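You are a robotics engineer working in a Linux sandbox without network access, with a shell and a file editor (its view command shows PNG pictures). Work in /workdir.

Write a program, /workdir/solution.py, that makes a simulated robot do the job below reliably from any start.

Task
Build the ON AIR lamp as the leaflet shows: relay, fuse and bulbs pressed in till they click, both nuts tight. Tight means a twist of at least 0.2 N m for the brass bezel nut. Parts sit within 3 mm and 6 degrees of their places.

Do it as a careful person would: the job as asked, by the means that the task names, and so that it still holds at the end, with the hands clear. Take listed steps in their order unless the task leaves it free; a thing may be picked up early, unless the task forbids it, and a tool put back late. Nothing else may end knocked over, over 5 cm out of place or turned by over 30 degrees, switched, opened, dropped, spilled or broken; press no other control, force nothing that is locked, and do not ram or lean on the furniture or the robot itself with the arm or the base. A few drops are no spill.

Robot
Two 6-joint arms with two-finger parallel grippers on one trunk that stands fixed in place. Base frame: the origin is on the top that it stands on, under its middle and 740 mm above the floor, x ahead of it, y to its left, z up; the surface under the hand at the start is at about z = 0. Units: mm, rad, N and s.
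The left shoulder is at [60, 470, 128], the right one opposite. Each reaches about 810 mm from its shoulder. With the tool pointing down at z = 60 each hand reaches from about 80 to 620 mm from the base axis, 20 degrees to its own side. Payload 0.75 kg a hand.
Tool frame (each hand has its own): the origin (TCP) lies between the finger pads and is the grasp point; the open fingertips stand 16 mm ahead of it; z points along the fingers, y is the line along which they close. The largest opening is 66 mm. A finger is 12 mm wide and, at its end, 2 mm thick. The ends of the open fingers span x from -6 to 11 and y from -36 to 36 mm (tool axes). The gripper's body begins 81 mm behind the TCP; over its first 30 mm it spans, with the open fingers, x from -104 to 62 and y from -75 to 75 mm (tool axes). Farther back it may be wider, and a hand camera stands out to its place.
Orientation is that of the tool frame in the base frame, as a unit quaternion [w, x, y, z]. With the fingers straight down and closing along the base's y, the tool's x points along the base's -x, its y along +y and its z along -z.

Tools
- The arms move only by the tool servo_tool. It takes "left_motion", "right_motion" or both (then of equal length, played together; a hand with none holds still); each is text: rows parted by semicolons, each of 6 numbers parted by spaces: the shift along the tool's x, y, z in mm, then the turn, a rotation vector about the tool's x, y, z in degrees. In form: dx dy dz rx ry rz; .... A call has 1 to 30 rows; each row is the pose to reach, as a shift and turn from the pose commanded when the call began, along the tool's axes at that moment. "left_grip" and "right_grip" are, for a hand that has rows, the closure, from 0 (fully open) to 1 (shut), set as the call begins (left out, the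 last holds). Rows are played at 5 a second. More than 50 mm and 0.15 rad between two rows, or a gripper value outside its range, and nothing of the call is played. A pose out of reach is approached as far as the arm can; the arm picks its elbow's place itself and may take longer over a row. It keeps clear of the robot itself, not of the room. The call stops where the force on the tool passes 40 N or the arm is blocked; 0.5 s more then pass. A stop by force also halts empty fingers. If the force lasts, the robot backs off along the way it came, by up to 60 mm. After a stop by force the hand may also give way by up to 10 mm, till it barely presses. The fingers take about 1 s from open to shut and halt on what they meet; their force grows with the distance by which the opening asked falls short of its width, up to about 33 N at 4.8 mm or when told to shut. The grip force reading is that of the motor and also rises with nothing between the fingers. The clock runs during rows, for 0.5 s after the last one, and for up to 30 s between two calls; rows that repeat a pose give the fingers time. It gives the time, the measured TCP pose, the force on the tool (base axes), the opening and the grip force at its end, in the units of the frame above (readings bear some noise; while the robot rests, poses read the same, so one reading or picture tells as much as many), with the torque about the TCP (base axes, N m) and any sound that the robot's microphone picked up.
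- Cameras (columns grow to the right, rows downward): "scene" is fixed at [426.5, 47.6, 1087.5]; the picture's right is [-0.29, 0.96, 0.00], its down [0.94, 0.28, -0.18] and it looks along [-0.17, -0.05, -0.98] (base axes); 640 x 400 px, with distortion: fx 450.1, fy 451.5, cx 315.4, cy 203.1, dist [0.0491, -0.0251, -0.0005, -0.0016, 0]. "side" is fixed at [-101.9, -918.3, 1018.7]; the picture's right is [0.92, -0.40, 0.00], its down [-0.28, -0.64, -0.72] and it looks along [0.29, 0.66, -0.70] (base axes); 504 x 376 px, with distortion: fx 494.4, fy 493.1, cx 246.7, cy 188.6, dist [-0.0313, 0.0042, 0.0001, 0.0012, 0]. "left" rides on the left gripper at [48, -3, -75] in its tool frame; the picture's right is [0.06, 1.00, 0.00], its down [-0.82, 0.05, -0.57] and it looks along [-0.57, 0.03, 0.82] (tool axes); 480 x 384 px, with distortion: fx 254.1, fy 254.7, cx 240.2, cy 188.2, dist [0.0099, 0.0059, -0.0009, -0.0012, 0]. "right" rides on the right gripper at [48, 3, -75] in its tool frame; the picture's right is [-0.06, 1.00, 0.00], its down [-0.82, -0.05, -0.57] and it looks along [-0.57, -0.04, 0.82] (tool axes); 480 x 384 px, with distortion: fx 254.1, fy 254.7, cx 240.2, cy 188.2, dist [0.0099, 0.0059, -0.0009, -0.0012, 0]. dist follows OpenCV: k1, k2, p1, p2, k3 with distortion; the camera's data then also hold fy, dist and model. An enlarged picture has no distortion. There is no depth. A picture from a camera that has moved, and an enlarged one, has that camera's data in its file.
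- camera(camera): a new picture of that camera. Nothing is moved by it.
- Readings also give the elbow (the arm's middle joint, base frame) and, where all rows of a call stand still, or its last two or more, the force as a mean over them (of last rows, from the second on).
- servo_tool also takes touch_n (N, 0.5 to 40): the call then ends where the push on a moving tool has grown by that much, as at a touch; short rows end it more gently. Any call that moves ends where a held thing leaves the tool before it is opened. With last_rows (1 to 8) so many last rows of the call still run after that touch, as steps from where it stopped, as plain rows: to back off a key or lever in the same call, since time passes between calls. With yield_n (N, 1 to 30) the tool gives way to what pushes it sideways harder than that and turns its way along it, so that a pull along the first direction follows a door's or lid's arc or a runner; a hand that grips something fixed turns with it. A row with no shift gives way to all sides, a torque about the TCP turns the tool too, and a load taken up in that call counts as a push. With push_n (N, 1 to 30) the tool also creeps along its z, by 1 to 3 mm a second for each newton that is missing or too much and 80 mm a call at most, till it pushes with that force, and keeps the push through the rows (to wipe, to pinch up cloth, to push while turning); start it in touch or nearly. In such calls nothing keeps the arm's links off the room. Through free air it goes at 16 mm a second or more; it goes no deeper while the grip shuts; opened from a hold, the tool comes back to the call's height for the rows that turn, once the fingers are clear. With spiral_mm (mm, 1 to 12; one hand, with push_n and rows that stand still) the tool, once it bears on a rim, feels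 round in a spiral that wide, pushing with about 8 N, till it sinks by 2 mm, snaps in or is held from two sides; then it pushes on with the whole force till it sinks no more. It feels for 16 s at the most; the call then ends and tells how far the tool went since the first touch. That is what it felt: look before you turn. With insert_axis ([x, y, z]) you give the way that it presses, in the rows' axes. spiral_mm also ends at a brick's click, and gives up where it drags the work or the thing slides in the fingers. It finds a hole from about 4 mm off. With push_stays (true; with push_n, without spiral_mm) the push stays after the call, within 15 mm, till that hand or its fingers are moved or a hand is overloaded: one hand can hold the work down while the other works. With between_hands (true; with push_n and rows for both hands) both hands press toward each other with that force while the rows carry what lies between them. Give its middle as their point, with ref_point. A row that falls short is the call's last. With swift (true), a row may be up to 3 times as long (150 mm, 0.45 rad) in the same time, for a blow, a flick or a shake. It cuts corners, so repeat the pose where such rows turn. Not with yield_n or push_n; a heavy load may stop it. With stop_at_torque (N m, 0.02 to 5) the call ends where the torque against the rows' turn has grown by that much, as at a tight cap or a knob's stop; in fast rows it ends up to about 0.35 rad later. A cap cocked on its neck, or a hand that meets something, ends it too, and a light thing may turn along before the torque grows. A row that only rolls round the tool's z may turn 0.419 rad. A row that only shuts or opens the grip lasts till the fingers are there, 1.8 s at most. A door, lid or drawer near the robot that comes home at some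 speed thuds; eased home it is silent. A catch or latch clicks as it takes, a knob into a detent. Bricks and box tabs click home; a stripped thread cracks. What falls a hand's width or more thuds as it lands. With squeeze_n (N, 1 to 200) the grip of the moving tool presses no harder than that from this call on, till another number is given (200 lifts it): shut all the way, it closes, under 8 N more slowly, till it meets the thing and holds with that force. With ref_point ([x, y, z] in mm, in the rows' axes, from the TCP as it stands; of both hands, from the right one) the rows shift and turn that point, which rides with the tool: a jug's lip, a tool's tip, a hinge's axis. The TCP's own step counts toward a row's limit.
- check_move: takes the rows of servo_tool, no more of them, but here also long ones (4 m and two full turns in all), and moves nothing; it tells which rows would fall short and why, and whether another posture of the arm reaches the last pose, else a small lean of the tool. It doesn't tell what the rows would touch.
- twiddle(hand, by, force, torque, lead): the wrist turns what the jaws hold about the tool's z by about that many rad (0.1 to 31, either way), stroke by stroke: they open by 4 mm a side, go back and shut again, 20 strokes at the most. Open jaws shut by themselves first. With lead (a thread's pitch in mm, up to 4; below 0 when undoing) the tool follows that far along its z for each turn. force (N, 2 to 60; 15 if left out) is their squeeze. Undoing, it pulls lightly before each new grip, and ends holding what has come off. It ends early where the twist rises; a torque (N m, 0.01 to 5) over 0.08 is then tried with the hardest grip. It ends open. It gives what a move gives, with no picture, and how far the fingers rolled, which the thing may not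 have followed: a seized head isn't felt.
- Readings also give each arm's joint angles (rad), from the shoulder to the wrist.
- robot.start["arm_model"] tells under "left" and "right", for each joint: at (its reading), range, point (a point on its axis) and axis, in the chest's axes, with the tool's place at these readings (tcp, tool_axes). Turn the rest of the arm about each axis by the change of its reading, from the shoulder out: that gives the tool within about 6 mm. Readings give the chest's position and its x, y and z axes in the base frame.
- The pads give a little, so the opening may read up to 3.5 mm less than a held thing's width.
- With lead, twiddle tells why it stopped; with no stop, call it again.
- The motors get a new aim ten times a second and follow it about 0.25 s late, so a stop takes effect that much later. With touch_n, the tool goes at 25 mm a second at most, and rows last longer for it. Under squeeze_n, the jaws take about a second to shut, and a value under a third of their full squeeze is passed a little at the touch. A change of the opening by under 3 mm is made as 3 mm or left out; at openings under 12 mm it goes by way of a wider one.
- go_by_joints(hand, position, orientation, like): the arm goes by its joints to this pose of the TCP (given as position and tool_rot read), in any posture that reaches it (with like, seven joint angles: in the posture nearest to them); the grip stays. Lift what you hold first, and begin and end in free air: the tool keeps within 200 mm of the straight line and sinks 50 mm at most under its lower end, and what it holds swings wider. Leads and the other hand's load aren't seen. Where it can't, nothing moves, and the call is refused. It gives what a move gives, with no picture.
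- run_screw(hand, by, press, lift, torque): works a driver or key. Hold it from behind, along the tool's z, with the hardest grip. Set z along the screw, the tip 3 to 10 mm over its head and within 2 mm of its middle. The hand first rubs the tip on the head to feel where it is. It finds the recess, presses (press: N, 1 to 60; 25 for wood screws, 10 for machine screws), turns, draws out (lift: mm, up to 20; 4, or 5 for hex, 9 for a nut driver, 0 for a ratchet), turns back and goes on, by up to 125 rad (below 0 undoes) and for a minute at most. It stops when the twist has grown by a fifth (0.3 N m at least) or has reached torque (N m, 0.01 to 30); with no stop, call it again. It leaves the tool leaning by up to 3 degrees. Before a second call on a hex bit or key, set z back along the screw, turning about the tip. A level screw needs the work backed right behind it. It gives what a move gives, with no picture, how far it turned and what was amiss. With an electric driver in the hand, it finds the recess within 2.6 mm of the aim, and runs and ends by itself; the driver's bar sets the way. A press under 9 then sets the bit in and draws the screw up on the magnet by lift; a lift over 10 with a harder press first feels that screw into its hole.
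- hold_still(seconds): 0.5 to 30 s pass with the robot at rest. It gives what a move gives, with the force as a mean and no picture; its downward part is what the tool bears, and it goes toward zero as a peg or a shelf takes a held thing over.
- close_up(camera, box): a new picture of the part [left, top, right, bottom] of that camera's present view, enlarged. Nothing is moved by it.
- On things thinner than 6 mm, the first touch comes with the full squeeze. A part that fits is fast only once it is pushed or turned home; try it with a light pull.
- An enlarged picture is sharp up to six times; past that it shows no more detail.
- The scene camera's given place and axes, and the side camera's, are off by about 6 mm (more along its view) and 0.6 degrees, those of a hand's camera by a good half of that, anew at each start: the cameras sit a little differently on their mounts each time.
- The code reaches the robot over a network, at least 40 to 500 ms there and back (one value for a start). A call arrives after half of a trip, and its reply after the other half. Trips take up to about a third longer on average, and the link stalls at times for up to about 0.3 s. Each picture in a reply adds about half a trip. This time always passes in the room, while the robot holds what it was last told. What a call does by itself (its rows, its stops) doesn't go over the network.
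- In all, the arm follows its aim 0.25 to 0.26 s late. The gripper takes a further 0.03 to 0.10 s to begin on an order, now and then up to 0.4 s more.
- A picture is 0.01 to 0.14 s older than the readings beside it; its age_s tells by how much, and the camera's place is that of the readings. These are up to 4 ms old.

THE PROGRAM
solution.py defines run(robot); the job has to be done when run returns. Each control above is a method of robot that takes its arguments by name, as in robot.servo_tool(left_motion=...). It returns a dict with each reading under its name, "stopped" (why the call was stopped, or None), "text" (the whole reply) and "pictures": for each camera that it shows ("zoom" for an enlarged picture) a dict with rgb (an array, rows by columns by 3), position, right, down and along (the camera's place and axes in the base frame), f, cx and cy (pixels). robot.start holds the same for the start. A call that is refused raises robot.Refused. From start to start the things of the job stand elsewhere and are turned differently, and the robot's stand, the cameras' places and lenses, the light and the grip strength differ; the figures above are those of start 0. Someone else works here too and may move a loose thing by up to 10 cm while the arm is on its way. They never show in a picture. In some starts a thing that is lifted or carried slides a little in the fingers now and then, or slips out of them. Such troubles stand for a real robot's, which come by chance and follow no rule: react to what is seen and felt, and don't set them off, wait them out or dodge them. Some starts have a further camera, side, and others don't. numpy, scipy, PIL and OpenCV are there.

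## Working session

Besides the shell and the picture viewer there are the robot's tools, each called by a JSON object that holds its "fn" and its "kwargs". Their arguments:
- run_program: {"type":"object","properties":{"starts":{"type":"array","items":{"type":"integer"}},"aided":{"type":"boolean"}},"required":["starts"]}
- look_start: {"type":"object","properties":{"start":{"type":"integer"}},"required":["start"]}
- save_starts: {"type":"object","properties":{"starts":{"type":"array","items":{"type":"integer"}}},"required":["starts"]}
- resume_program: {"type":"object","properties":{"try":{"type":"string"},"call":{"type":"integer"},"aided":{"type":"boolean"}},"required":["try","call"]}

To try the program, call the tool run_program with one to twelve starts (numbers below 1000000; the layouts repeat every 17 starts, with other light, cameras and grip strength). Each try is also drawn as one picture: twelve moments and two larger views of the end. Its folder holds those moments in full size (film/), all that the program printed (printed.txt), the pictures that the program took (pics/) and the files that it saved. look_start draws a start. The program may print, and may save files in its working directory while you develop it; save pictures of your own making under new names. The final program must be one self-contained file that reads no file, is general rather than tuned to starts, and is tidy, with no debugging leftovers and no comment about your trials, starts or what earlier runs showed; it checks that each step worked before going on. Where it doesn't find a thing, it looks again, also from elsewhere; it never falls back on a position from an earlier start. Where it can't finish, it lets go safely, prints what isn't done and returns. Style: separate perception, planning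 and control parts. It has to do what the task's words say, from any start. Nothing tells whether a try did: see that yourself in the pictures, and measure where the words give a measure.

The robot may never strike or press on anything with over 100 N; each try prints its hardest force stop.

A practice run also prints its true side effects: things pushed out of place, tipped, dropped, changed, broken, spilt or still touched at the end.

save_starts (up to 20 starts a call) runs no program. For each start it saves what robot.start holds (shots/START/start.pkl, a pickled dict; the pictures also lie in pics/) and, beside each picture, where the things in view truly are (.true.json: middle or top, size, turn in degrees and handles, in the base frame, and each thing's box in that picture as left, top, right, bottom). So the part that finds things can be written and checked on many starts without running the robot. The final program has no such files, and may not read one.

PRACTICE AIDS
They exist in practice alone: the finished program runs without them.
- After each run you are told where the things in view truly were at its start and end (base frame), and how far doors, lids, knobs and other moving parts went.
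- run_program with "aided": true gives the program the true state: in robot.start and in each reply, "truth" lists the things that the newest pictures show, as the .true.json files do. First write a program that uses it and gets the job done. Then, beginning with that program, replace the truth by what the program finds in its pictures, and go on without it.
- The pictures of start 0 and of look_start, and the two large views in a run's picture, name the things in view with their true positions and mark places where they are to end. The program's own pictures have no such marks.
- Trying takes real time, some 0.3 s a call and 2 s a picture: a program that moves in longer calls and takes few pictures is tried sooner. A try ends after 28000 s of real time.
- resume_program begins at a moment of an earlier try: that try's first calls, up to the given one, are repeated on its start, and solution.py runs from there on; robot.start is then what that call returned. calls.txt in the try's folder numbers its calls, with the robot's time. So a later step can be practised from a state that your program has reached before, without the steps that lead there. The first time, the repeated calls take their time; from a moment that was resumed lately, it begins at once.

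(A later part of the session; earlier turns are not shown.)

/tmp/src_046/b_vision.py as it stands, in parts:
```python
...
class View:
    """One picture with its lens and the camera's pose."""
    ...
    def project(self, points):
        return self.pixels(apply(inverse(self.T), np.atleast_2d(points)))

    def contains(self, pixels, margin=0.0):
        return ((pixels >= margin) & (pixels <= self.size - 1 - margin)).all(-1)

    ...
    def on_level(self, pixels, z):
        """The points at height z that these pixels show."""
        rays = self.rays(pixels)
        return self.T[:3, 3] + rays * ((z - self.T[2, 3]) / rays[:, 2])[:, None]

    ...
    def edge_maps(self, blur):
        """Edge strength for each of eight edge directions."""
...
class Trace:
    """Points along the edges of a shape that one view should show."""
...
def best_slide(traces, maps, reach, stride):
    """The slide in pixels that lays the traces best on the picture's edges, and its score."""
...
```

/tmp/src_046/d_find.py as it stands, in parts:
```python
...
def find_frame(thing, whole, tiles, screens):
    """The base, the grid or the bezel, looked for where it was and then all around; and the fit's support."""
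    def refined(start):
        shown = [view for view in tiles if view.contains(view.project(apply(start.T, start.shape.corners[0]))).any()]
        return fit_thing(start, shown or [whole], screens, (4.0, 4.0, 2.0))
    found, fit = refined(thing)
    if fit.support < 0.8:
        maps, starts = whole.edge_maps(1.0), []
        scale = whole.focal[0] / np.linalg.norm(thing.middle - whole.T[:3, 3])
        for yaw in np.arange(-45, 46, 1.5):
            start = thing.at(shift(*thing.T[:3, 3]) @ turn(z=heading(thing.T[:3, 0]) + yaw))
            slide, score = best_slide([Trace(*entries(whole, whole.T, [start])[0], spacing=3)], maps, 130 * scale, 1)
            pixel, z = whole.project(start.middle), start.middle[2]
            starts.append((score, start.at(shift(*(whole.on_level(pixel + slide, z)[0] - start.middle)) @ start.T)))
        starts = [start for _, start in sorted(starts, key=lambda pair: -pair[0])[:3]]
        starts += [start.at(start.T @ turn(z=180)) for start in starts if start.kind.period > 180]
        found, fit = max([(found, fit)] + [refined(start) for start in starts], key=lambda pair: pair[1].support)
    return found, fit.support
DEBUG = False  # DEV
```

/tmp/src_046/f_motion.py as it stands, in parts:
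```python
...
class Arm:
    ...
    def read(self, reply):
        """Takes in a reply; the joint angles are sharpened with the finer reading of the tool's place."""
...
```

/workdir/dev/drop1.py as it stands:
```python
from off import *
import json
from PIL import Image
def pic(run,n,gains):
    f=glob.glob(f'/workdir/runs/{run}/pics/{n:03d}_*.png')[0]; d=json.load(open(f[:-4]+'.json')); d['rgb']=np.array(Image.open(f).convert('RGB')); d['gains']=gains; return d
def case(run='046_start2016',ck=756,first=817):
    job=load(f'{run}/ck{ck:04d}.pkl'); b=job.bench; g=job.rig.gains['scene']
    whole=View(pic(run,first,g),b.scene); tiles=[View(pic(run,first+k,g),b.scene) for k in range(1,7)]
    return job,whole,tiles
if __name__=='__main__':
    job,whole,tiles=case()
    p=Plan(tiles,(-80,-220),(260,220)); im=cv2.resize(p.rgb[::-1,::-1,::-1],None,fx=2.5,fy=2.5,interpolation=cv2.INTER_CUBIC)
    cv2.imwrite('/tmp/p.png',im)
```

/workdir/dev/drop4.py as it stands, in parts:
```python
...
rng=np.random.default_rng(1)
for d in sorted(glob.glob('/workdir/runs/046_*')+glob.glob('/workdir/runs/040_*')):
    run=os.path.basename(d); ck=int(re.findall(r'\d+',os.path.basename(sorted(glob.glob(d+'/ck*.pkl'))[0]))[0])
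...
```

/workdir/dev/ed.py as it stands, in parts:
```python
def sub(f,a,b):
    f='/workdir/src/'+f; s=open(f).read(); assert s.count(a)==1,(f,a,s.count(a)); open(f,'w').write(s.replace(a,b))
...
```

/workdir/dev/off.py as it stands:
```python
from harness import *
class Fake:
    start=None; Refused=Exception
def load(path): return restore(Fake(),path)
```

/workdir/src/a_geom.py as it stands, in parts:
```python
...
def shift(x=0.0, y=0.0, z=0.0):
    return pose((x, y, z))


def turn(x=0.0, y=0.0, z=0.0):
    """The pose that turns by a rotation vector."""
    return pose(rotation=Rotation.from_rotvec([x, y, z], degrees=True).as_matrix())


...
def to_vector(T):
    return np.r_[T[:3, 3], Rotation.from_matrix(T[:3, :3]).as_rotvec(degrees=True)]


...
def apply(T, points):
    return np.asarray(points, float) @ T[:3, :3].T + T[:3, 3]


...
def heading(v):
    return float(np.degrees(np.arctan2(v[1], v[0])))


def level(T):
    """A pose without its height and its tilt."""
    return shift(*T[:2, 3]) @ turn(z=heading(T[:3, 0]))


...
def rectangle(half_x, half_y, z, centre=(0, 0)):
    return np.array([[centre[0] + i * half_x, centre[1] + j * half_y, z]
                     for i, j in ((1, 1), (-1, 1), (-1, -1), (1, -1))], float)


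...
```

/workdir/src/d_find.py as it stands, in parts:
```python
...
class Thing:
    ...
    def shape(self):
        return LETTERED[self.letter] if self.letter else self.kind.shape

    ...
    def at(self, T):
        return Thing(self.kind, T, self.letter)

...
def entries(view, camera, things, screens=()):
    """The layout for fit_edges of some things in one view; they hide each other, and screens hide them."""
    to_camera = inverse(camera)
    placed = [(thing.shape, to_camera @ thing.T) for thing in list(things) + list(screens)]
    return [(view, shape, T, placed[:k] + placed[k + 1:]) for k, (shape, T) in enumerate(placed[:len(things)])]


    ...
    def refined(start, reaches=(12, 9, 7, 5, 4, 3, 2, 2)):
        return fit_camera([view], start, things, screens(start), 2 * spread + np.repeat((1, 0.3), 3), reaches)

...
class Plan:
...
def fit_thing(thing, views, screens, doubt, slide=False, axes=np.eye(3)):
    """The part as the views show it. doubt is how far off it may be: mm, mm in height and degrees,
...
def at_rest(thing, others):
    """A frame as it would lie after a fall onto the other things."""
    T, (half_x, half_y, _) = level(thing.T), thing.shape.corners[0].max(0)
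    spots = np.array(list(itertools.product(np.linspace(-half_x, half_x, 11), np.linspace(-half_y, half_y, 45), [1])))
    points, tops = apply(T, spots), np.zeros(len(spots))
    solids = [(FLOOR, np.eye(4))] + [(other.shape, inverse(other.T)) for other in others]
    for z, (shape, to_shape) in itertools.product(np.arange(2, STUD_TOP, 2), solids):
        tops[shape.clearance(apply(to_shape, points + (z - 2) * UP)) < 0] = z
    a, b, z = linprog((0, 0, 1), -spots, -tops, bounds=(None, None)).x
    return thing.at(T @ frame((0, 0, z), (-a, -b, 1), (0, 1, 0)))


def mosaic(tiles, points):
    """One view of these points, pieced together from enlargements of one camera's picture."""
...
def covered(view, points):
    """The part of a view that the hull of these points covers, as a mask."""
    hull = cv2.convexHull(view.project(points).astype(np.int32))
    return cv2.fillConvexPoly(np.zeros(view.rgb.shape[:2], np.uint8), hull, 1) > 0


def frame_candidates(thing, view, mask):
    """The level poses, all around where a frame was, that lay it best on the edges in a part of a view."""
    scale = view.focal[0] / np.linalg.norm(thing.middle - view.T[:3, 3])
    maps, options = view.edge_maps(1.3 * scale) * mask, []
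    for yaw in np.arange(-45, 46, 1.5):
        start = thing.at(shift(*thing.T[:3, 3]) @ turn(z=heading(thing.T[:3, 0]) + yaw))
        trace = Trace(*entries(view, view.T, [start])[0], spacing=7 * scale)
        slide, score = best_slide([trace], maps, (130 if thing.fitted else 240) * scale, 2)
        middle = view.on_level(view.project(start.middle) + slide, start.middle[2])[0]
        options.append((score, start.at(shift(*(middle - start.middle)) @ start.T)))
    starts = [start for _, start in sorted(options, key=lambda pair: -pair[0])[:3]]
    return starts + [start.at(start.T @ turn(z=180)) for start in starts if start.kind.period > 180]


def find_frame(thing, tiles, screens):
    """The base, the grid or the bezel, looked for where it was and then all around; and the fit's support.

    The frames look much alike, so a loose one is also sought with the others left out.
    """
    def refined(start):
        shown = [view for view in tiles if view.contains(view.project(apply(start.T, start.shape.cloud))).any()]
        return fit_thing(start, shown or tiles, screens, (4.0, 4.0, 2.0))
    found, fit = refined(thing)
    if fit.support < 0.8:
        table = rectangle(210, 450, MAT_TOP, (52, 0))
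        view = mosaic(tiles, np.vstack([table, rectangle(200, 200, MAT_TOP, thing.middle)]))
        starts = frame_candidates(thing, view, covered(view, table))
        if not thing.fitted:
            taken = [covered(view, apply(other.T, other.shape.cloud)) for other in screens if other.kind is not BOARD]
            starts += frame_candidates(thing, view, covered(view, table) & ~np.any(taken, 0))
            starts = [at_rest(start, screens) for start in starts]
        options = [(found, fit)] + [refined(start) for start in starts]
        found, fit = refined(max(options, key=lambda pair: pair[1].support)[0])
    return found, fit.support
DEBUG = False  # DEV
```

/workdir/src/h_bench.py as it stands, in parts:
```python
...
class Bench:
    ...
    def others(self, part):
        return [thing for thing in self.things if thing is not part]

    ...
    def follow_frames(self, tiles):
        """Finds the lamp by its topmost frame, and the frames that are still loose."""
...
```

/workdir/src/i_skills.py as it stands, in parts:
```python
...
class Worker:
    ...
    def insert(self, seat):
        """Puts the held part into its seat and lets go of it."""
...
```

```bash
cd /workdir; python - <<'E'
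import sys; sys.path.insert(0,'dev')
from ed import *
sub('d_find.py','''        options = [(found, fit)] + [refined(start) for start in starts]
        found, fit = refined(max(options, key=lambda pair: pair[1].support)[0])
''','''        found, fit = max([(found, fit)] + [refined(start) for start in starts], key=lambda pair: pair[1].support)
    if fit.support < 0.9:
        starts = [found.at(found.T @ shift(y=slip)) for slip in (0, 5, -5, 48, -48)]  # By a wall, or by a cell.
        found, fit = max([(found, fit)] + [refined(start) for start in starts], key=lambda pair: pair[1].support)
''')
E
sed -i "s/for d in sorted(glob.glob('\/workdir\/runs\/046_\*')+glob.glob('\/workdir\/runs\/040_\*')):/for d in sorted(glob.glob('\/workdir\/runs\/'+sys.argv[1]+'_*')):/" dev/drop4.py
cd dev; (timeout 560 python drop4.py 040 > /tmp/d40.txt &  timeout 560 python drop4.py 046 > /tmp/d46.txt; wait); cat /tmp/d40.txt /tmp/d46.txt
```

```text
040_start1016 g 1.00 ok | b 0.99 ok | g 1.00 ok | b 0.99 ok
040_start1026 g 1.00 ok | b 0.99 ok | g 1.00 ok | b 0.99 ok
040_start1029 g 0.99 ok | b 0.99 ok | g 0.99 ok | b 0.99 ok
040_start1041 g 0.99 ok | b 0.99 ok | g 0.99 ok | b 0.99 ok
040_start1058 g 1.00 ok | b 0.99 ok | g 1.00 ok | b 0.99 ok
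040_start1061 g 1.00 ok | b 0.99 ok | g 1.00 ok | b 0.99 ok
040_start1073 g 0.99 ok | b 0.98 ok | g 0.99 ok | b 0.98 ok
040_start1079 g 0.98 ok | b 0.96 ok | g 0.98 ok | b 0.96 ok
040_start1084 g 1.00 ok | b 0.99 ok | g 1.00 ok | b 0.99 ok
040_start54 g 1.00 ok | b 0.99 ok | g 1.00 ok | b 0.99 ok
040_start57 g 0.92 ok | b 0.98 ok | g 0.92 ok | b 0.98 ok
040_start70 g 1.00 ok | b 0.98 ok | g 1.00 ok | b 0.99 ok
046_start2006 g 1.00 ok | b 0.98 ok | g 1.00 ok | b 0.98 ok
046_start2007 g 1.00 ok | b 0.99 ok | g 1.00 ok | b 0.99 ok
046_start2008 g 1.00 ok | b 0.97 ok | g 1.00 ok | b 0.97 ok
046_start2010 g 1.00 ok | b 0.96 ok | g 1.00 ok | b 0.96 ok
046_start2012 g 1.00 ok | b 0.97 [ 1. -0. -2. -1. -3. -0.] | g 1.00 ok | b 0.97 [ 1. -0. -2. -1. -3. -0.]
046_start2016 g 1.00 ok | b 0.98 ok | g 1.00 ok | b 0.98 ok
046_start2017 g 0.88 ok | b 0.99 ok | g 0.88 ok | b 0.99 ok
046_start2018 g 1.00 ok | b 0.97 ok | g 1.00 ok | b 0.97 ok
046_start2019 g 1.00 ok | b 0.98 ok | g 1.00 ok | b 0.99 ok
046_start2020 g 1.00 ok | b 0.99 ok | g 1.00 ok | b 0.99 ok
046_start2021 g 1.00 ok | b 0.97 ok | g 1.00 ok | b 0.97 ok
046_start2022 g 0.99 ok | b 0.95 ok | g 0.99 ok | b 0.94 ok
```

```bash
cd /workdir; cat > dev/drop6.py <<'E'
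from drop1 import *
import re
for d in sorted(sum([glob.glob(f'/workdir/runs/{p}_*') for p in sys.argv[1:]],[])):
    run=os.path.basename(d)
    calls=[l.split() for l in open(d+'/calls.txt') if l[0].isdigit()]
    names=sorted((os.path.basename(f) for f in glob.glob(d+'/pics/*.png') if ('scene' in f or 'zoom' in f) and not os.path.basename(f).startswith('000')),key=lambda n:int(n.split('_')[0]))
    groups=[]
    for n in names:
        if 'scene' in n: groups.append([n])
        elif groups: groups[-1].append(n)
    starts=[int(c[0]) for c,nx in zip(calls,calls[1:]) if c[3]=='camera' and nx[3]=='close_up']
    groups=[g for g in groups if len(g)>1]
    if len(starts)!=len(groups): print(run,'mismatch',len(starts),len(groups)); continue
    cks=sorted(int(os.path.basename(f)[2:6]) for f in glob.glob(d+'/ck*.pkl'))
    for s,g in list(zip(starts,groups))[1:]:
        ck=max([c for c in cks if c<s],default=None)
        if ck is None or s-ck>6: continue
        job=load(f'{run}/ck{ck:04d}.pkl'); b=job.bench
        if not b.things[2].fitted and not any(t.fitted for t in b.things[4:]): continue
        tiles=[View(pic(run,int(n.split('_')[0]),job.rig.gains['scene']),b.scene) for n in g[1:]]
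        print(run,ck,flush=True); b.follow_frames(tiles)
E
cd dev; timeout 570 python drop6.py 040 042 046 2>&1 | sed 's/  */ /g' | tr '\n' ' ' | sed 's/ 04\([026]\)_/\n04\1_/g' | cut -c1-230
```

```text
040_start1041 828  frame bezel 0.97 [-0.03 0. 1.1 0.01 -0.06 0.01]
040_start1058 201  frame base 0.95 [-2.46 -6.56 1.84 -0.15 -0.24 1.06]  LAMP MOVED [-2.46 -6.56 0. 0. 0. 1.06]  frame grid 1.0 [-0.09 -0.05 0.21 -0.05 0.01 -0.01]  frame bezel 0.99 [ 0.22 0.18 -0.6 0.08 -0.05 0.04]
040_start1079 396  frame base 0.9 [ 0.56 -1.65 1.37 -0.1 0.01 0.02]  frame grid 0.98 [-0.1 0.14 -0.19 0.02 0. -0. ]  frame bezel 0.97 [-0.05 0. -0.09 0.02 -0. 0. ]
040_start1079 433  frame base 0.9 [ 0.45 -1.44 1.17 -0.09 0.03 0.01]  frame grid 0.98 [-0.1 0.29 -0.24 0.01 0. -0.01]  frame bezel 0.96 [-0.01 0.05 -0.05 0. 0.01 0. ]
040_start1079 479  frame base 0.9 [ 0.47 -1.49 1.2 -0.09 0.02 0.01]  frame grid 0.98 [-0.1 0.31 -0.26 0.02 0. -0.01]  frame bezel 0.97 [ 0. -0. 0. 0. 0. -0.]
040_start1079 528  frame base 0.9 [ 0.43 -1.42 1.14 -0.09 0.03 0.01]  frame grid 0.98 [-0.1 0.3 -0.25 0.02 0. -0.01]  frame bezel 0.96 [ 0. 0. -0. 0. -0. 0.]
040_start1079 574  frame base 0.9 [ 0.46 -1.46 1.19 -0.09 0.03 0.01]  frame grid 0.98 [-0.1 0.31 -0.26 0.02 0.01 -0.01]  frame bezel 0.97 [-0. 0.02 -0.01 0. 0. -0. ]
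040_start1079 620  frame base 0.9 [ 0.48 -1.49 1.21 -0.09 0.02 0.01]  frame grid 0.98 [-0.1 0.3 -0.25 0.02 0.01 -0.01]  frame bezel 0.97 [ 0. 0. 0. -0. -0.01 -0. ]
040_start1079 666  frame base 0.9 [ 0.47 -1.49 1.2 -0.09 0.02 0.01]  frame grid 0.98 [-0.1 0.31 -0.26 0.02 0.01 -0.01]  frame bezel 0.96 [-0. 0.02 -0.02 0. 0. -0. ]
040_start54 201  frame base 0.93 [-0.13 -0.45 1.75 -0.2 0.23 0.03]  frame grid 1.0 [-0.02 -0.05 -0.14 -0.05 -0.01 0.02]  frame bezel 0.99 [-0.02 -0.12 -0.16 0.07 0.03 0.02]
040_start57 293  frame base 0.69 [-0.37 -0.08 1.23 0.39 1.15 -0.06]  frame grid 0.92 [-0.02 -0.08 -0.03 -0.05 -0.01 0.01]  frame bezel 0.98 [ 0.05 -0.07 0.07 0.05 -0.33 -0. ]
040_start70 673  frame grid 0.99 [ 0.02 -0.09 0.29 0. -0.44 -0.17]  frame bezel 0.99 [-1.44 -1.1 0.13 -0.01 0.14 0.35]
042_start1079 mismatch 5 4
046_start2016 445  frame grid 0.95 [-0.04 0.41 1.17 -0.04 0.23 0.08]  frame bezel 0.99 [ 0.48 0.02 -2.26 0.61 -1.78 0.02]
046_start2016 674  frame grid 0.88 [ 0.68 -0.29 0.91 0.19 0.14 0.13]  frame bezel 0.99 [-0.11 -0.09 -0.01 0. 0.49 0.01]
046_start2016 756  frame grid 0.84 [ 0.67 -0.91 1.37 0.08 0.02 0.3 ]  frame bezel 0.92 [-143.38 -9.2 0.47 -0.07 18.2 -0.46]
046_start2016 777  frame grid 0.84 [ 0.68 -0.9 1.36 0.09 0.01 0.3 ]  frame bezel 0.92 [ -3.01 48. 0.04 27.88 0.81 -175.57]
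046_start2016 788  frame grid 0.84 [ 0.67 -0.9 1.36 0.1 0.01 0.3 ]  frame bezel 0.67 [ 2.47 -2.32 57.81 2.76 -0.9 179.65]
046_start2016 797  frame grid 0.84 [ 0.71 -1.03 1.88 -0.05 0.04 0.31]  frame bezel 0.79 [ 57.81 -10.96 14.29 -1.45 38.83 2.19]
046_start2016 806  frame grid 0.84 [ 0.71 -1.03 1.9 -0.06 0.05 0.31]  frame bezel 0.85 [ 1.25 -1.47 -0.53 -0.21 0.03 -0.51]
046_start2016 815  frame grid 0.84 [ 0.67 -0.9 1.36 0.09 0.01 0.3 ]  frame bezel 0.86 [ 0.31 -6.23 -0.21 0.1 -0.06 -0.33]
046_start2018 217  frame base 0.97 [-0.25 -0.13 0.44 -0.1 0.64 0.04]  frame grid 1.0 [ 0.03 -0.01 0.19 0.03 0.01 -0. ]  frame bezel 0.97 [-0.07 -0.13 -0.49 -0.1 0.09 0.01]
046_start2019 367  frame base 0.81 [-0.12 0.19 1.65 -0.07 -0.66 0.02]  frame grid 1.0 [ 0.07 -0.11 0.16 0.03 0. 0.01]  frame bezel 0.99 [ 0.42 -0.27 -0.8 -0.15 -0.03 -0.06]
046_start2019 451  frame base 0.82 [-0.08 0.16 1.49 -0.12 -0.69 0.01]  frame grid 1.0 [-0. -0. 0. 0.01 -0. 0. ]  frame bezel 0.98 [ 0.21 -0.11 -0.53 -0.08 -0.05 -0.03]
046_start2019 474  frame base 0.82 [-0.09 0.17 1.53 -0.11 -0.69 0.01]  frame grid 1.0 [-0.01 0. 0.02 0. -0. 0. ]  frame bezel 0.99 [ 0.12 -0.07 -0.31 -0.03 -0.01 -0.01]
046_start2019 1037  frame bezel 0.96 [ 0.84 0.5 0.75 -0.02 1.02 0.19]
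046_start2020 185  frame base 0.92 [-0.18 -0.05 0.67 0.1 -0.19 0.03]  frame grid 1.0 [-0.03 -0.03 -0. 0.03 0. 0.02]  frame bezel 0.99 [ 0.01 -0.12 -0.08 0.22 -0.08 0.08]
046_start2020 637  frame grid 0.98 [ 0.09 0.34 0.27 0.05 -0.15 -0.18]  frame bezel 0.99 [ 0.34 -0. -0.69 -0.22 -0.11 -0.08]
046_start2021 173  frame base 0.91 [ 0.44 -0. 1.01 -0.06 -1.7 -0.01]  frame grid 1.0 [-0.05 0.03 0.02 0.02 -0. 0.02]  frame bezel 0.98 [-0.03 -0.04 -0.14 -0.11 0.05 -0.02]
046_start2022 419  frame base 0.92 [-0.11 0.41 2.32 0.06 0.02 0.01]  frame grid 0.99 [ 0.01 -0.11 -0.08 -0.02 0.03 -0. ]  frame bezel 0.95 [ 0.26 -0.29 -1.2 -0.26 -0.18 -0.05]
046_start2022 541  frame base 0.9 [-0.13 0.4 2.48 0.1 0.03 0.01]  frame grid 0.99 [-0. -0.08 -0.11 -0.03 0.01 -0. ]  frame bezel 0.96 [ 0.18 -0.24 -0.94 -0.13 -0.19 -0.02]
046_start2022 860  frame base 0.81 [-0.28 -1.3 4.42 -1.76 0.61 -0.02]  frame grid 0.99 [ 0.08 -0.02 -0.06 -0.02 0.06 0. ]  frame bezel 0.96 [ 0.28 -0.14 -0.8 -0.09 -0.13 -0.03]
046_start2022 929  frame base 0.82 [-0.21 -1.19 4.49 -1.73 0.49 -0.02]  frame grid 0.99 [ 0.02 0.03 -0.02 -0. -0.01 -0. ]  frame bezel 0.96 [ 0.06 -0.04 -0.44 -0.16 0.03 -0.01] 
```

```bash
cd /workdir; python - <<'E'
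import sys; sys.path.insert(0,'dev')
from ed import *
s=open('src/d_find.py').read()
a=s.index('def frame_candidates('); b=s.index('def find_frame(')
s=s[:a]+'''def frame_candidates(thing, view, mask):
    """The level poses, all around where a frame was, that lay it best on the edges in a part of a view."""
    scale = view.focal[0] / np.linalg.norm(thing.middle - view.T[:3, 3])
    maps, yaws = view.edge_maps(1.3 * scale) * mask, heading(thing.T[:3, 0]) + np.arange(-45, 46, 1.5)

    def slid(yaw):
        start = thing.at(shift(*thing.T[:3, 3]) @ turn(z=yaw))
        trace = Trace(*entries(view, view.T, [start])[0], spacing=7 * scale)
        slide, score = best_slide([trace], maps, (130 if thing.fitted else 240) * scale, 2)
        middle = view.on_level(view.project(start.middle) + slide, start.middle[2])[0]
        return score, start.at(shift(*(middle - start.middle)) @ start.T)
    return [start for half_turn in np.arange(0, thing.kind.period, 180)
            for _, start in sorted(map(slid, yaws + half_turn), key=lambda pair: -pair[0])[:3]]


'''+s[b:]
open('src/d_find.py','w').write(s)
E
cd dev; (timeout 400 python drop4.py 046 > /tmp/d46.txt & timeout 400 python drop6.py 046 2>&1 | sed 's/  */ /g' | tr '\n' ' ' | sed 's/ 04\([026]\)_/\n04\1_/g' | cut -c1-200 | grep 2016; wait); cat /tmp/d46.txt; cd ..; python dev/build.py; python dev/lint.py
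```

```text
046_start2016 445  frame grid 0.95 [-0.04 0.41 1.17 -0.04 0.23 0.08]  frame bezel 0.99 [ 0.48 0.02 -2.26 0.61 -1.78 0.02]
046_start2016 674  frame grid 0.88 [ 0.68 -0.29 0.91 0.19 0.14 0.13]  frame bezel 0.99 [-0.11 -0.09 -0.01 0. 0.49 0.01]
046_start2016 756  frame grid 0.84 [ 0.67 -0.91 1.37 0.08 0.02 0.3 ]  frame bezel 0.92 [-143.38 -9.2 0.47 -0.07 18.2 -0.46]
046_start2016 777  frame grid 0.84 [ 0.68 -0.9 1.36 0.09 0.01 0.3 ]  frame bezel 0.92 [ -3.01 48. 0.04 27.88 0.81 -175.57]
046_start2016 788  frame grid 0.84 [ 0.67 -0.9 1.36 0.1 0.01 0.3 ]  frame bezel 0.67 [ 2.47 -2.32 57.81 2.76 -0.9 179.65]
046_start2016 797  frame grid 0.84 [ 0.71 -1.03 1.88 -0.05 0.04 0.31]  frame bezel 0.79 [ 57.81 -10.96 14.29 -1.45 38.83 2.19]
046_start2016 806  frame grid 0.84 [ 0.71 -1.03 1.9 -0.06 0.05 0.31]  frame bezel 0.85 [ 1.25 -1.47 -0.53 -0.21 0.03 -0.51]
046_start2016 815  frame grid 0.84 [ 0.67 -0.9 1.36 0.09 0.01 0.3 ]  frame bezel 0.86 [ 0.31 -6.23 -0.21 0.1 -0.06 -0.33]
046_start2006 g 1.00 ok | b 0.98 ok | g 1.00 ok | b 0.98 ok
046_start2007 g 1.00 ok | b 0.99 ok | g 1.00 ok | b 0.99 ok
046_start2008 g 1.00 ok | b 0.97 ok | g 1.00 ok | b 0.97 ok
046_start2010 g 1.00 ok | b 0.96 ok | g 1.00 ok | b 0.96 ok
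046_start2012 g 1.00 ok | b 0.97 [ 1. -0. -2. -1. -3. -0.] | g 1.00 ok | b 0.97 [ 1. -0. -2. -1. -3. -0.]
046_start2016 g 1.00 ok | b 0.98 ok | g 1.00 ok | b 0.98 ok
046_start2017 g 0.88 ok | b 0.99 ok | g 0.88 ok | b 0.99 ok
046_start2018 g 1.00 ok | b 0.97 ok | g 1.00 ok | b 0.97 ok
046_start2019 g 1.00 ok | b 0.98 ok | g 1.00 ok | b 0.99 ok
046_start2020 g 1.00 ok | b 0.99 ok | g 1.00 ok | b 0.99 ok
046_start2021 g 1.00 ok | b 0.97 ok | g 1.00 ok | b 0.97 ok
046_start2022 g 0.99 ok | b 0.95 ok | g 0.99 ok | b 0.94 ok
2710 lines
unused top []
attrs never read set()
```

```bash
cd /workdir; cat > dev/drop7.py <<'E'
from drop1 import *
job,whole,tiles=case(ck=788,first=848); b=job.bench; z=b.things[3]; print(to_vector(z.T))
screens=[o for o in b.others(z) if o.kind is LENS and o.fitted or o.kind not in PARTS]
def refined(start,d=(4.0,4.0,2.0)):
    shown = [view for view in tiles if view.contains(view.project(apply(start.T, start.shape.cloud))).any()]
    return fit_thing(start, shown, screens, d)
table = rectangle(210, 450, MAT_TOP, (52, 0))
view = mosaic(tiles, np.vstack([table, rectangle(200, 200, MAT_TOP, z.middle)]))
taken = [covered(view, apply(other.T, other.shape.cloud)) for other in screens if other.kind is not BOARD]
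m=covered(view, table) & ~np.any(taken, 0)
for s in frame_candidates(z,view,m):
    r=at_rest(s,screens); f,fit=refined(r); print(to_vector(s.T)[[0,1,5]],to_vector(r.T),to_vector(f.T),round(fit.support,2),fit.count)
e=np.dstack([np.clip(view.edge_maps(1.3).max(0)*m*400,0,255).astype(np.uint8)]*3); cv2.imwrite('/tmp/p.png',np.hstack([view.rgb[:,:,::-1],e]))
E
cd dev; python drop7.py
```

```text
[-3.29  2.65 18.52  0.1   0.29  0.4 ]
[55.31 -9.83 -1.1 ] [55.31 -9.83 39.    0.43 45.   -1.04] [55.64 -9.87 36.47  0.07 44.25 -1.19] 0.57 971
[57.2 -9.3 -2.6] [57.2  -9.3  39.    1.02 44.99 -2.46] [56.63 -9.82 37.21  0.65 42.09 -2.05] 0.58 978
[55.31 -9.83  0.4 ] [55.31 -9.83 39.   -0.16 45.    0.38] [ 56.   -10.15  36.41  -1.09  44.7   -0.31] 0.61 969
[ 57.2  -9.3 177.4] [ 57.2   -9.3   39.    67.96  -1.54 164.08] [ 57.    -9.51  38.12  63.54  -2.52 166.46] 0.55 978
[  55.31   -9.83 -179.6 ] [  55.31   -9.83   39.    -68.74   -0.24 -165.95] [ 56.83  -9.99  37.07  66.9    1.07 166.34] 0.61 969
[ 55.31  -9.83 178.9 ] [ 55.31  -9.83  39.    68.49  -0.66 165.36] [ 55.77  -9.73  36.9   67.98  -0.47 165.54] 0.53 970
```

View /tmp/p.png

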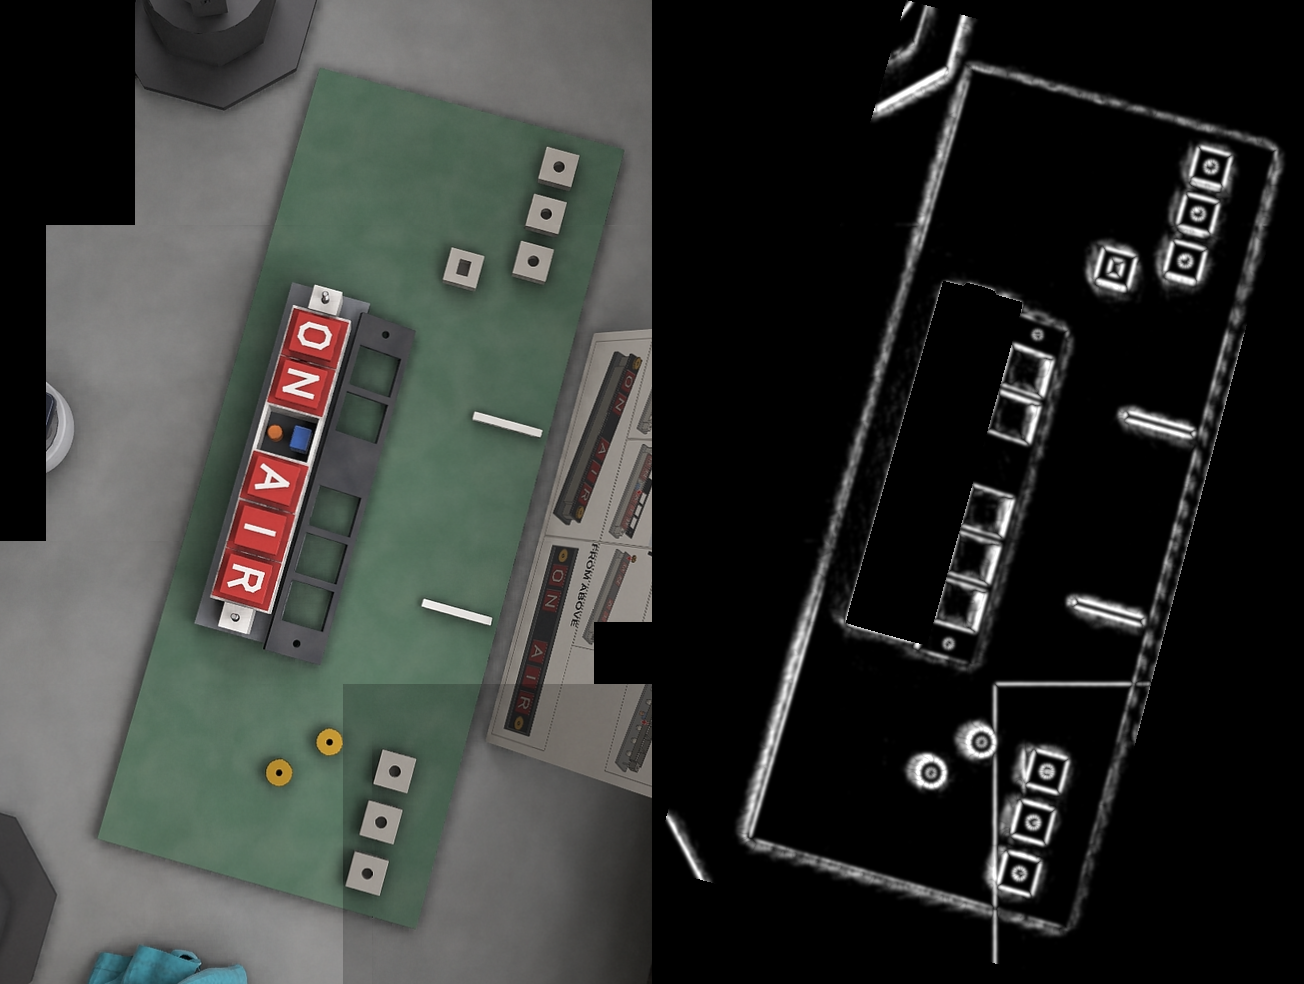

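```bash
cd /workdir; python - <<'E'
import sys; sys.path.insert(0,'dev')
from ed import *
sub('d_find.py','''    """A frame as it would lie after a fall onto the other things."""
    T, (half_x, half_y, _) = level(thing.T), thing.shape.corners[0].max(0)
''','''    """A frame as it would lie after a fall onto the other things; what only its rim would touch does not count."""
    T, (half_x, half_y, _) = level(thing.T), thing.shape.corners[0].max(0) - 5
''')
E
cd dev; python drop7.py; (timeout 400 python drop4.py 046 > /tmp/d46.txt & timeout 400 python drop6.py 046 2>&1 | sed 's/  */ /g' | tr '\n' ' ' | sed 's/ 04\([026]\)_/\n04\1_/g' | cut -c1-200 | grep 2016; wait); grep -c "ok.*ok.*ok.*ok" /tmp/d46.txt; grep -v "ok.*ok.*ok.*ok" /tmp/d46.txt; cd ..; python dev/build.py; python dev/lint.py; cp solution.py /tmp/sol_048.py; rm -rf /tmp/src_048; cp -r src /tmp/src_048
```

```text
[-3.29  2.65 18.52  0.1   0.29  0.4 ]
[55.31 -9.83 -1.1 ] [55.31 -9.83 20.    0.22 22.62 -1.08] [55.28 -9.17 18.59  1.11 22.43 -1.76] 0.74 904
[57.2 -9.3 -2.6] [57.2  -9.3  39.    1.14 50.38 -2.43] [57.14 -9.66 37.11  1.22 50.12 -1.7 ] 0.49 954
[55.31 -9.83  0.4 ] [55.31 -9.83 19.86  0.25 20.27  0.34] [55.68 -9.48 20.65 -0.24 20.89  0.86] 0.74 952
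[ 57.2  -9.3 177.4] [ 57.2   -9.3   39.    75.62  -1.71 160.74] [ 57.74  -9.61  37.63  74.85  -1.51 162.04] 0.49 953
[  55.31   -9.83 -179.6 ] [  55.31   -9.83   19.86  -31.62    0.39 -176.86] [  55.62   -9.44   20.59  -32.62   -0.46 -176.15] 0.7 948
[ 55.31  -9.83 178.9 ] [ 55.31  -9.83  20.    35.09  -0.34 175.45] [ 55.25  -9.19  18.63  34.77  -1.52 174.81] 0.71 903
046_start2016 445  frame grid 0.95 [-0.04 0.41 1.17 -0.04 0.23 0.08]  frame bezel 0.99 [ 0.48 0.02 -2.26 0.61 -1.78 0.02]
046_start2016 674  frame grid 0.88 [ 0.68 -0.29 0.91 0.19 0.14 0.13]  frame bezel 0.99 [-0.11 -0.09 -0.01 0. 0.49 0.01]
046_start2016 756  frame grid 0.84 [ 0.67 -0.91 1.37 0.08 0.02 0.3 ]  frame bezel 0.92 [-143.44 -9.25 1.03 -0.17 18.73 -0.47]
046_start2016 777  frame grid 0.84 [ 0.68 -0.9 1.36 0.09 0.01 0.3 ]  frame bezel 0.92 [ -3. 48.03 0.29 28.09 0.98 -175.55]
046_start2016 788  frame grid 0.84 [ 0.67 -0.9 1.36 0.1 0.01 0.3 ]  frame bezel 0.75 [ 58.46 -12.12 -0.76 1.6 22.13 -2.12]
046_start2016 797  frame grid 0.84 [ 0.71 -1.03 1.88 -0.05 0.04 0.31]  frame bezel 0.71 [ 57.53 -10.17 1. -33.94 0.59 -173.91]
046_start2016 806  frame grid 0.84 [ 0.71 -1.03 1.9 -0.06 0.05 0.31]  frame bezel 0.85 [ 1.25 -1.47 -0.53 -0.21 0.03 -0.51]
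046_start2016 815  frame grid 0.84 [ 0.67 -0.9 1.36 0.09 0.01 0.3 ]  frame bezel 0.86 [ 0.31 -6.23 -0.21 0.1 -0.06 -0.33]
11
046_start2012 g 1.00 ok | b 0.97 [ 1. -0. -2. -1. -3. -0.] | g 1.00 ok | b 0.97 [ 1. -0. -2. -1. -3. -0.]
2710 lines
unused top []
attrs never read set()
```

```bash
cd /workdir; python - <<'E'
import sys; sys.path.insert(0,'dev')
from ed import *
s=open('src/d_find.py').read()
a=s.index('def find_frame('); b=s.index('DEBUG = False')
s=s[:a]+'''# A fit of a frame may catch on the wrong side of a wall, one cell along, or end for end.
MISFITS = [shift(5), shift(-5), shift(y=5), shift(y=-5), shift(y=48), shift(y=-48), turn(z=180)]


def find_frame(thing, tiles, screens):
    """The base, the grid or the bezel, looked for where it was and then all around; and the fit's support.

    The frames look much alike, so a loose one is also sought with the others left out.
    """
    def refined(start):
        shown = [view for view in tiles if view.contains(view.project(apply(start.T, start.shape.cloud))).any()]
        found, fit = fit_thing(start, shown or tiles, screens, (4.0, 4.0, 2.0))
        return found, fit.support

    def improved(best, starts):
        rival = max(map(refined, starts), key=lambda pair: pair[1])
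        return rival if rival[1] > best[1] + 0.04 else best
    best = refined(thing)
    if best[1] < 0.8:
        table = rectangle(210, 450, MAT_TOP, (52, 0))
        view = mosaic(tiles, np.vstack([table, rectangle(200, 200, MAT_TOP, thing.middle)]))
        starts = frame_candidates(thing, view, covered(view, table))
        if not thing.fitted:
            taken = [covered(view, apply(other.T, other.shape.cloud)) for other in screens if other.kind is not BOARD]
            starts += frame_candidates(thing, view, covered(view, table) & ~np.any(taken, 0))
            starts = [at_rest(start, screens) for start in starts]
        best = improved(best, starts)
    for _ in range(2):
        if best[1] < 0.9:
            best = improved(best, [thing.at(best[0].T @ T) for T in MISFITS[:-1 if thing.kind.period < 360 else None]])
    return best
'''+s[b:]
s=s.replace('''# A fit of a frame may catch on the wrong side of a wall, one cell along, or end for end.
MISFITS = [shift(5), shift(-5), shift(y=5), shift(y=-5), shift(y=48), shift(y=-48), turn(z=180)]
''','''def misfits(thing):
    """Where a frame may truly be if its fit has caught on the wrong side of a wall, a cell along, or end for end."""
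    slips = [shift(5), shift(-5), shift(y=5), shift(y=-5), shift(y=48), shift(y=-48)]
    return [thing.at(thing.T @ T) for T in slips + [turn(z=180)] * (thing.kind is BEZEL and not thing.fitted)]
''').replace('improved(best, [thing.at(best[0].T @ T) for T in MISFITS[:-1 if thing.kind.period < 360 else None]])','improved(best, misfits(best[0]))')
s=s.replace('(thing.kind is BEZEL and not thing.fitted)]','(thing.kind is BEZEL)]')
open('src/d_find.py','w').write(s)
E
cd dev; (timeout 500 python drop4.py 046 > /tmp/d46.txt & timeout 500 python drop6.py 046 040 2>&1 | sed 's/  */ /g' | tr '\n' ' ' | sed 's/ 04\([026]\)_/\n04\1_/g' | cut -c1-200 | grep -E "2016|MOVED"; wait); grep -c "ok.*ok.*ok.*ok" /tmp/d46.txt; grep -v "ok.*ok.*ok.*ok" /tmp/d46.txt; cd ..; python dev/build.py; python dev/lint.py; cp solution.py /tmp/sol_048.py; rm -rf /tmp/src_048; cp -r src /tmp/src_048
```

```text
040_start1058 201  frame base 0.95 [-2.44 -6.52 1.72 -0.13 -0.25 1.06]  LAMP MOVED [-2.44 -6.52 0. 0. 0. 1.06]  frame grid 1.0 [-0.09 -0.05 0.21 -0.05 0.01 -0.01]  frame bezel 0.99 [ 0.22 0.18 -0.6 0.
046_start2016 445  frame grid 0.95 [-0.04 0.41 1.17 -0.04 0.23 0.08]  frame bezel 0.99 [ 0.48 0.02 -2.26 0.61 -1.78 0.02]
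046_start2016 674  frame grid 0.88 [ 0.68 -0.29 0.91 0.19 0.14 0.13]  frame bezel 0.99 [-0.11 -0.09 -0.01 0. 0.49 0.01]
046_start2016 756  frame grid 0.84 [ 0.67 -0.91 1.37 0.08 0.02 0.3 ]  frame bezel 0.92 [-143.44 -9.25 1.03 -0.17 18.73 -0.47]
046_start2016 777  frame grid 0.84 [ 0.68 -0.9 1.36 0.09 0.01 0.3 ]  frame bezel 0.92 [ -3. 48.03 0.29 28.09 0.98 -175.55]
046_start2016 788  frame grid 0.84 [ 0.67 -0.9 1.36 0.1 0.01 0.3 ]  frame bezel 0.92 [ 62.67 -12.5 0.02 0.15 18.68 -0.86]
046_start2016 797  frame grid 0.84 [ 0.67 -0.9 1.35 0.09 0.01 0.3 ]  frame bezel 0.92 [ 63.89 -10.1 0.57 -0.19 18.53 2.42]
046_start2016 806  frame grid 0.84 [ 0.67 -0.91 1.36 0.08 0.01 0.3 ]  frame bezel 0.85 [ 1.25 -1.47 -0.53 -0.21 0.03 -0.51]
046_start2016 815  frame grid 0.84 [ 0.67 -0.9 1.36 0.09 0.01 0.3 ]  frame bezel 0.93 [ 8.11 -6.55 0.03 -0.36 0.22 -2.16]
11
046_start2012 g 1.00 ok | b 0.97 [ 1. -0. -2. -1. -3. -0.] | g 1.00 ok | b 0.97 [ 1. -0. -2. -1. -3. -0.]
2721 lines
unused top []
attrs never read set()
```

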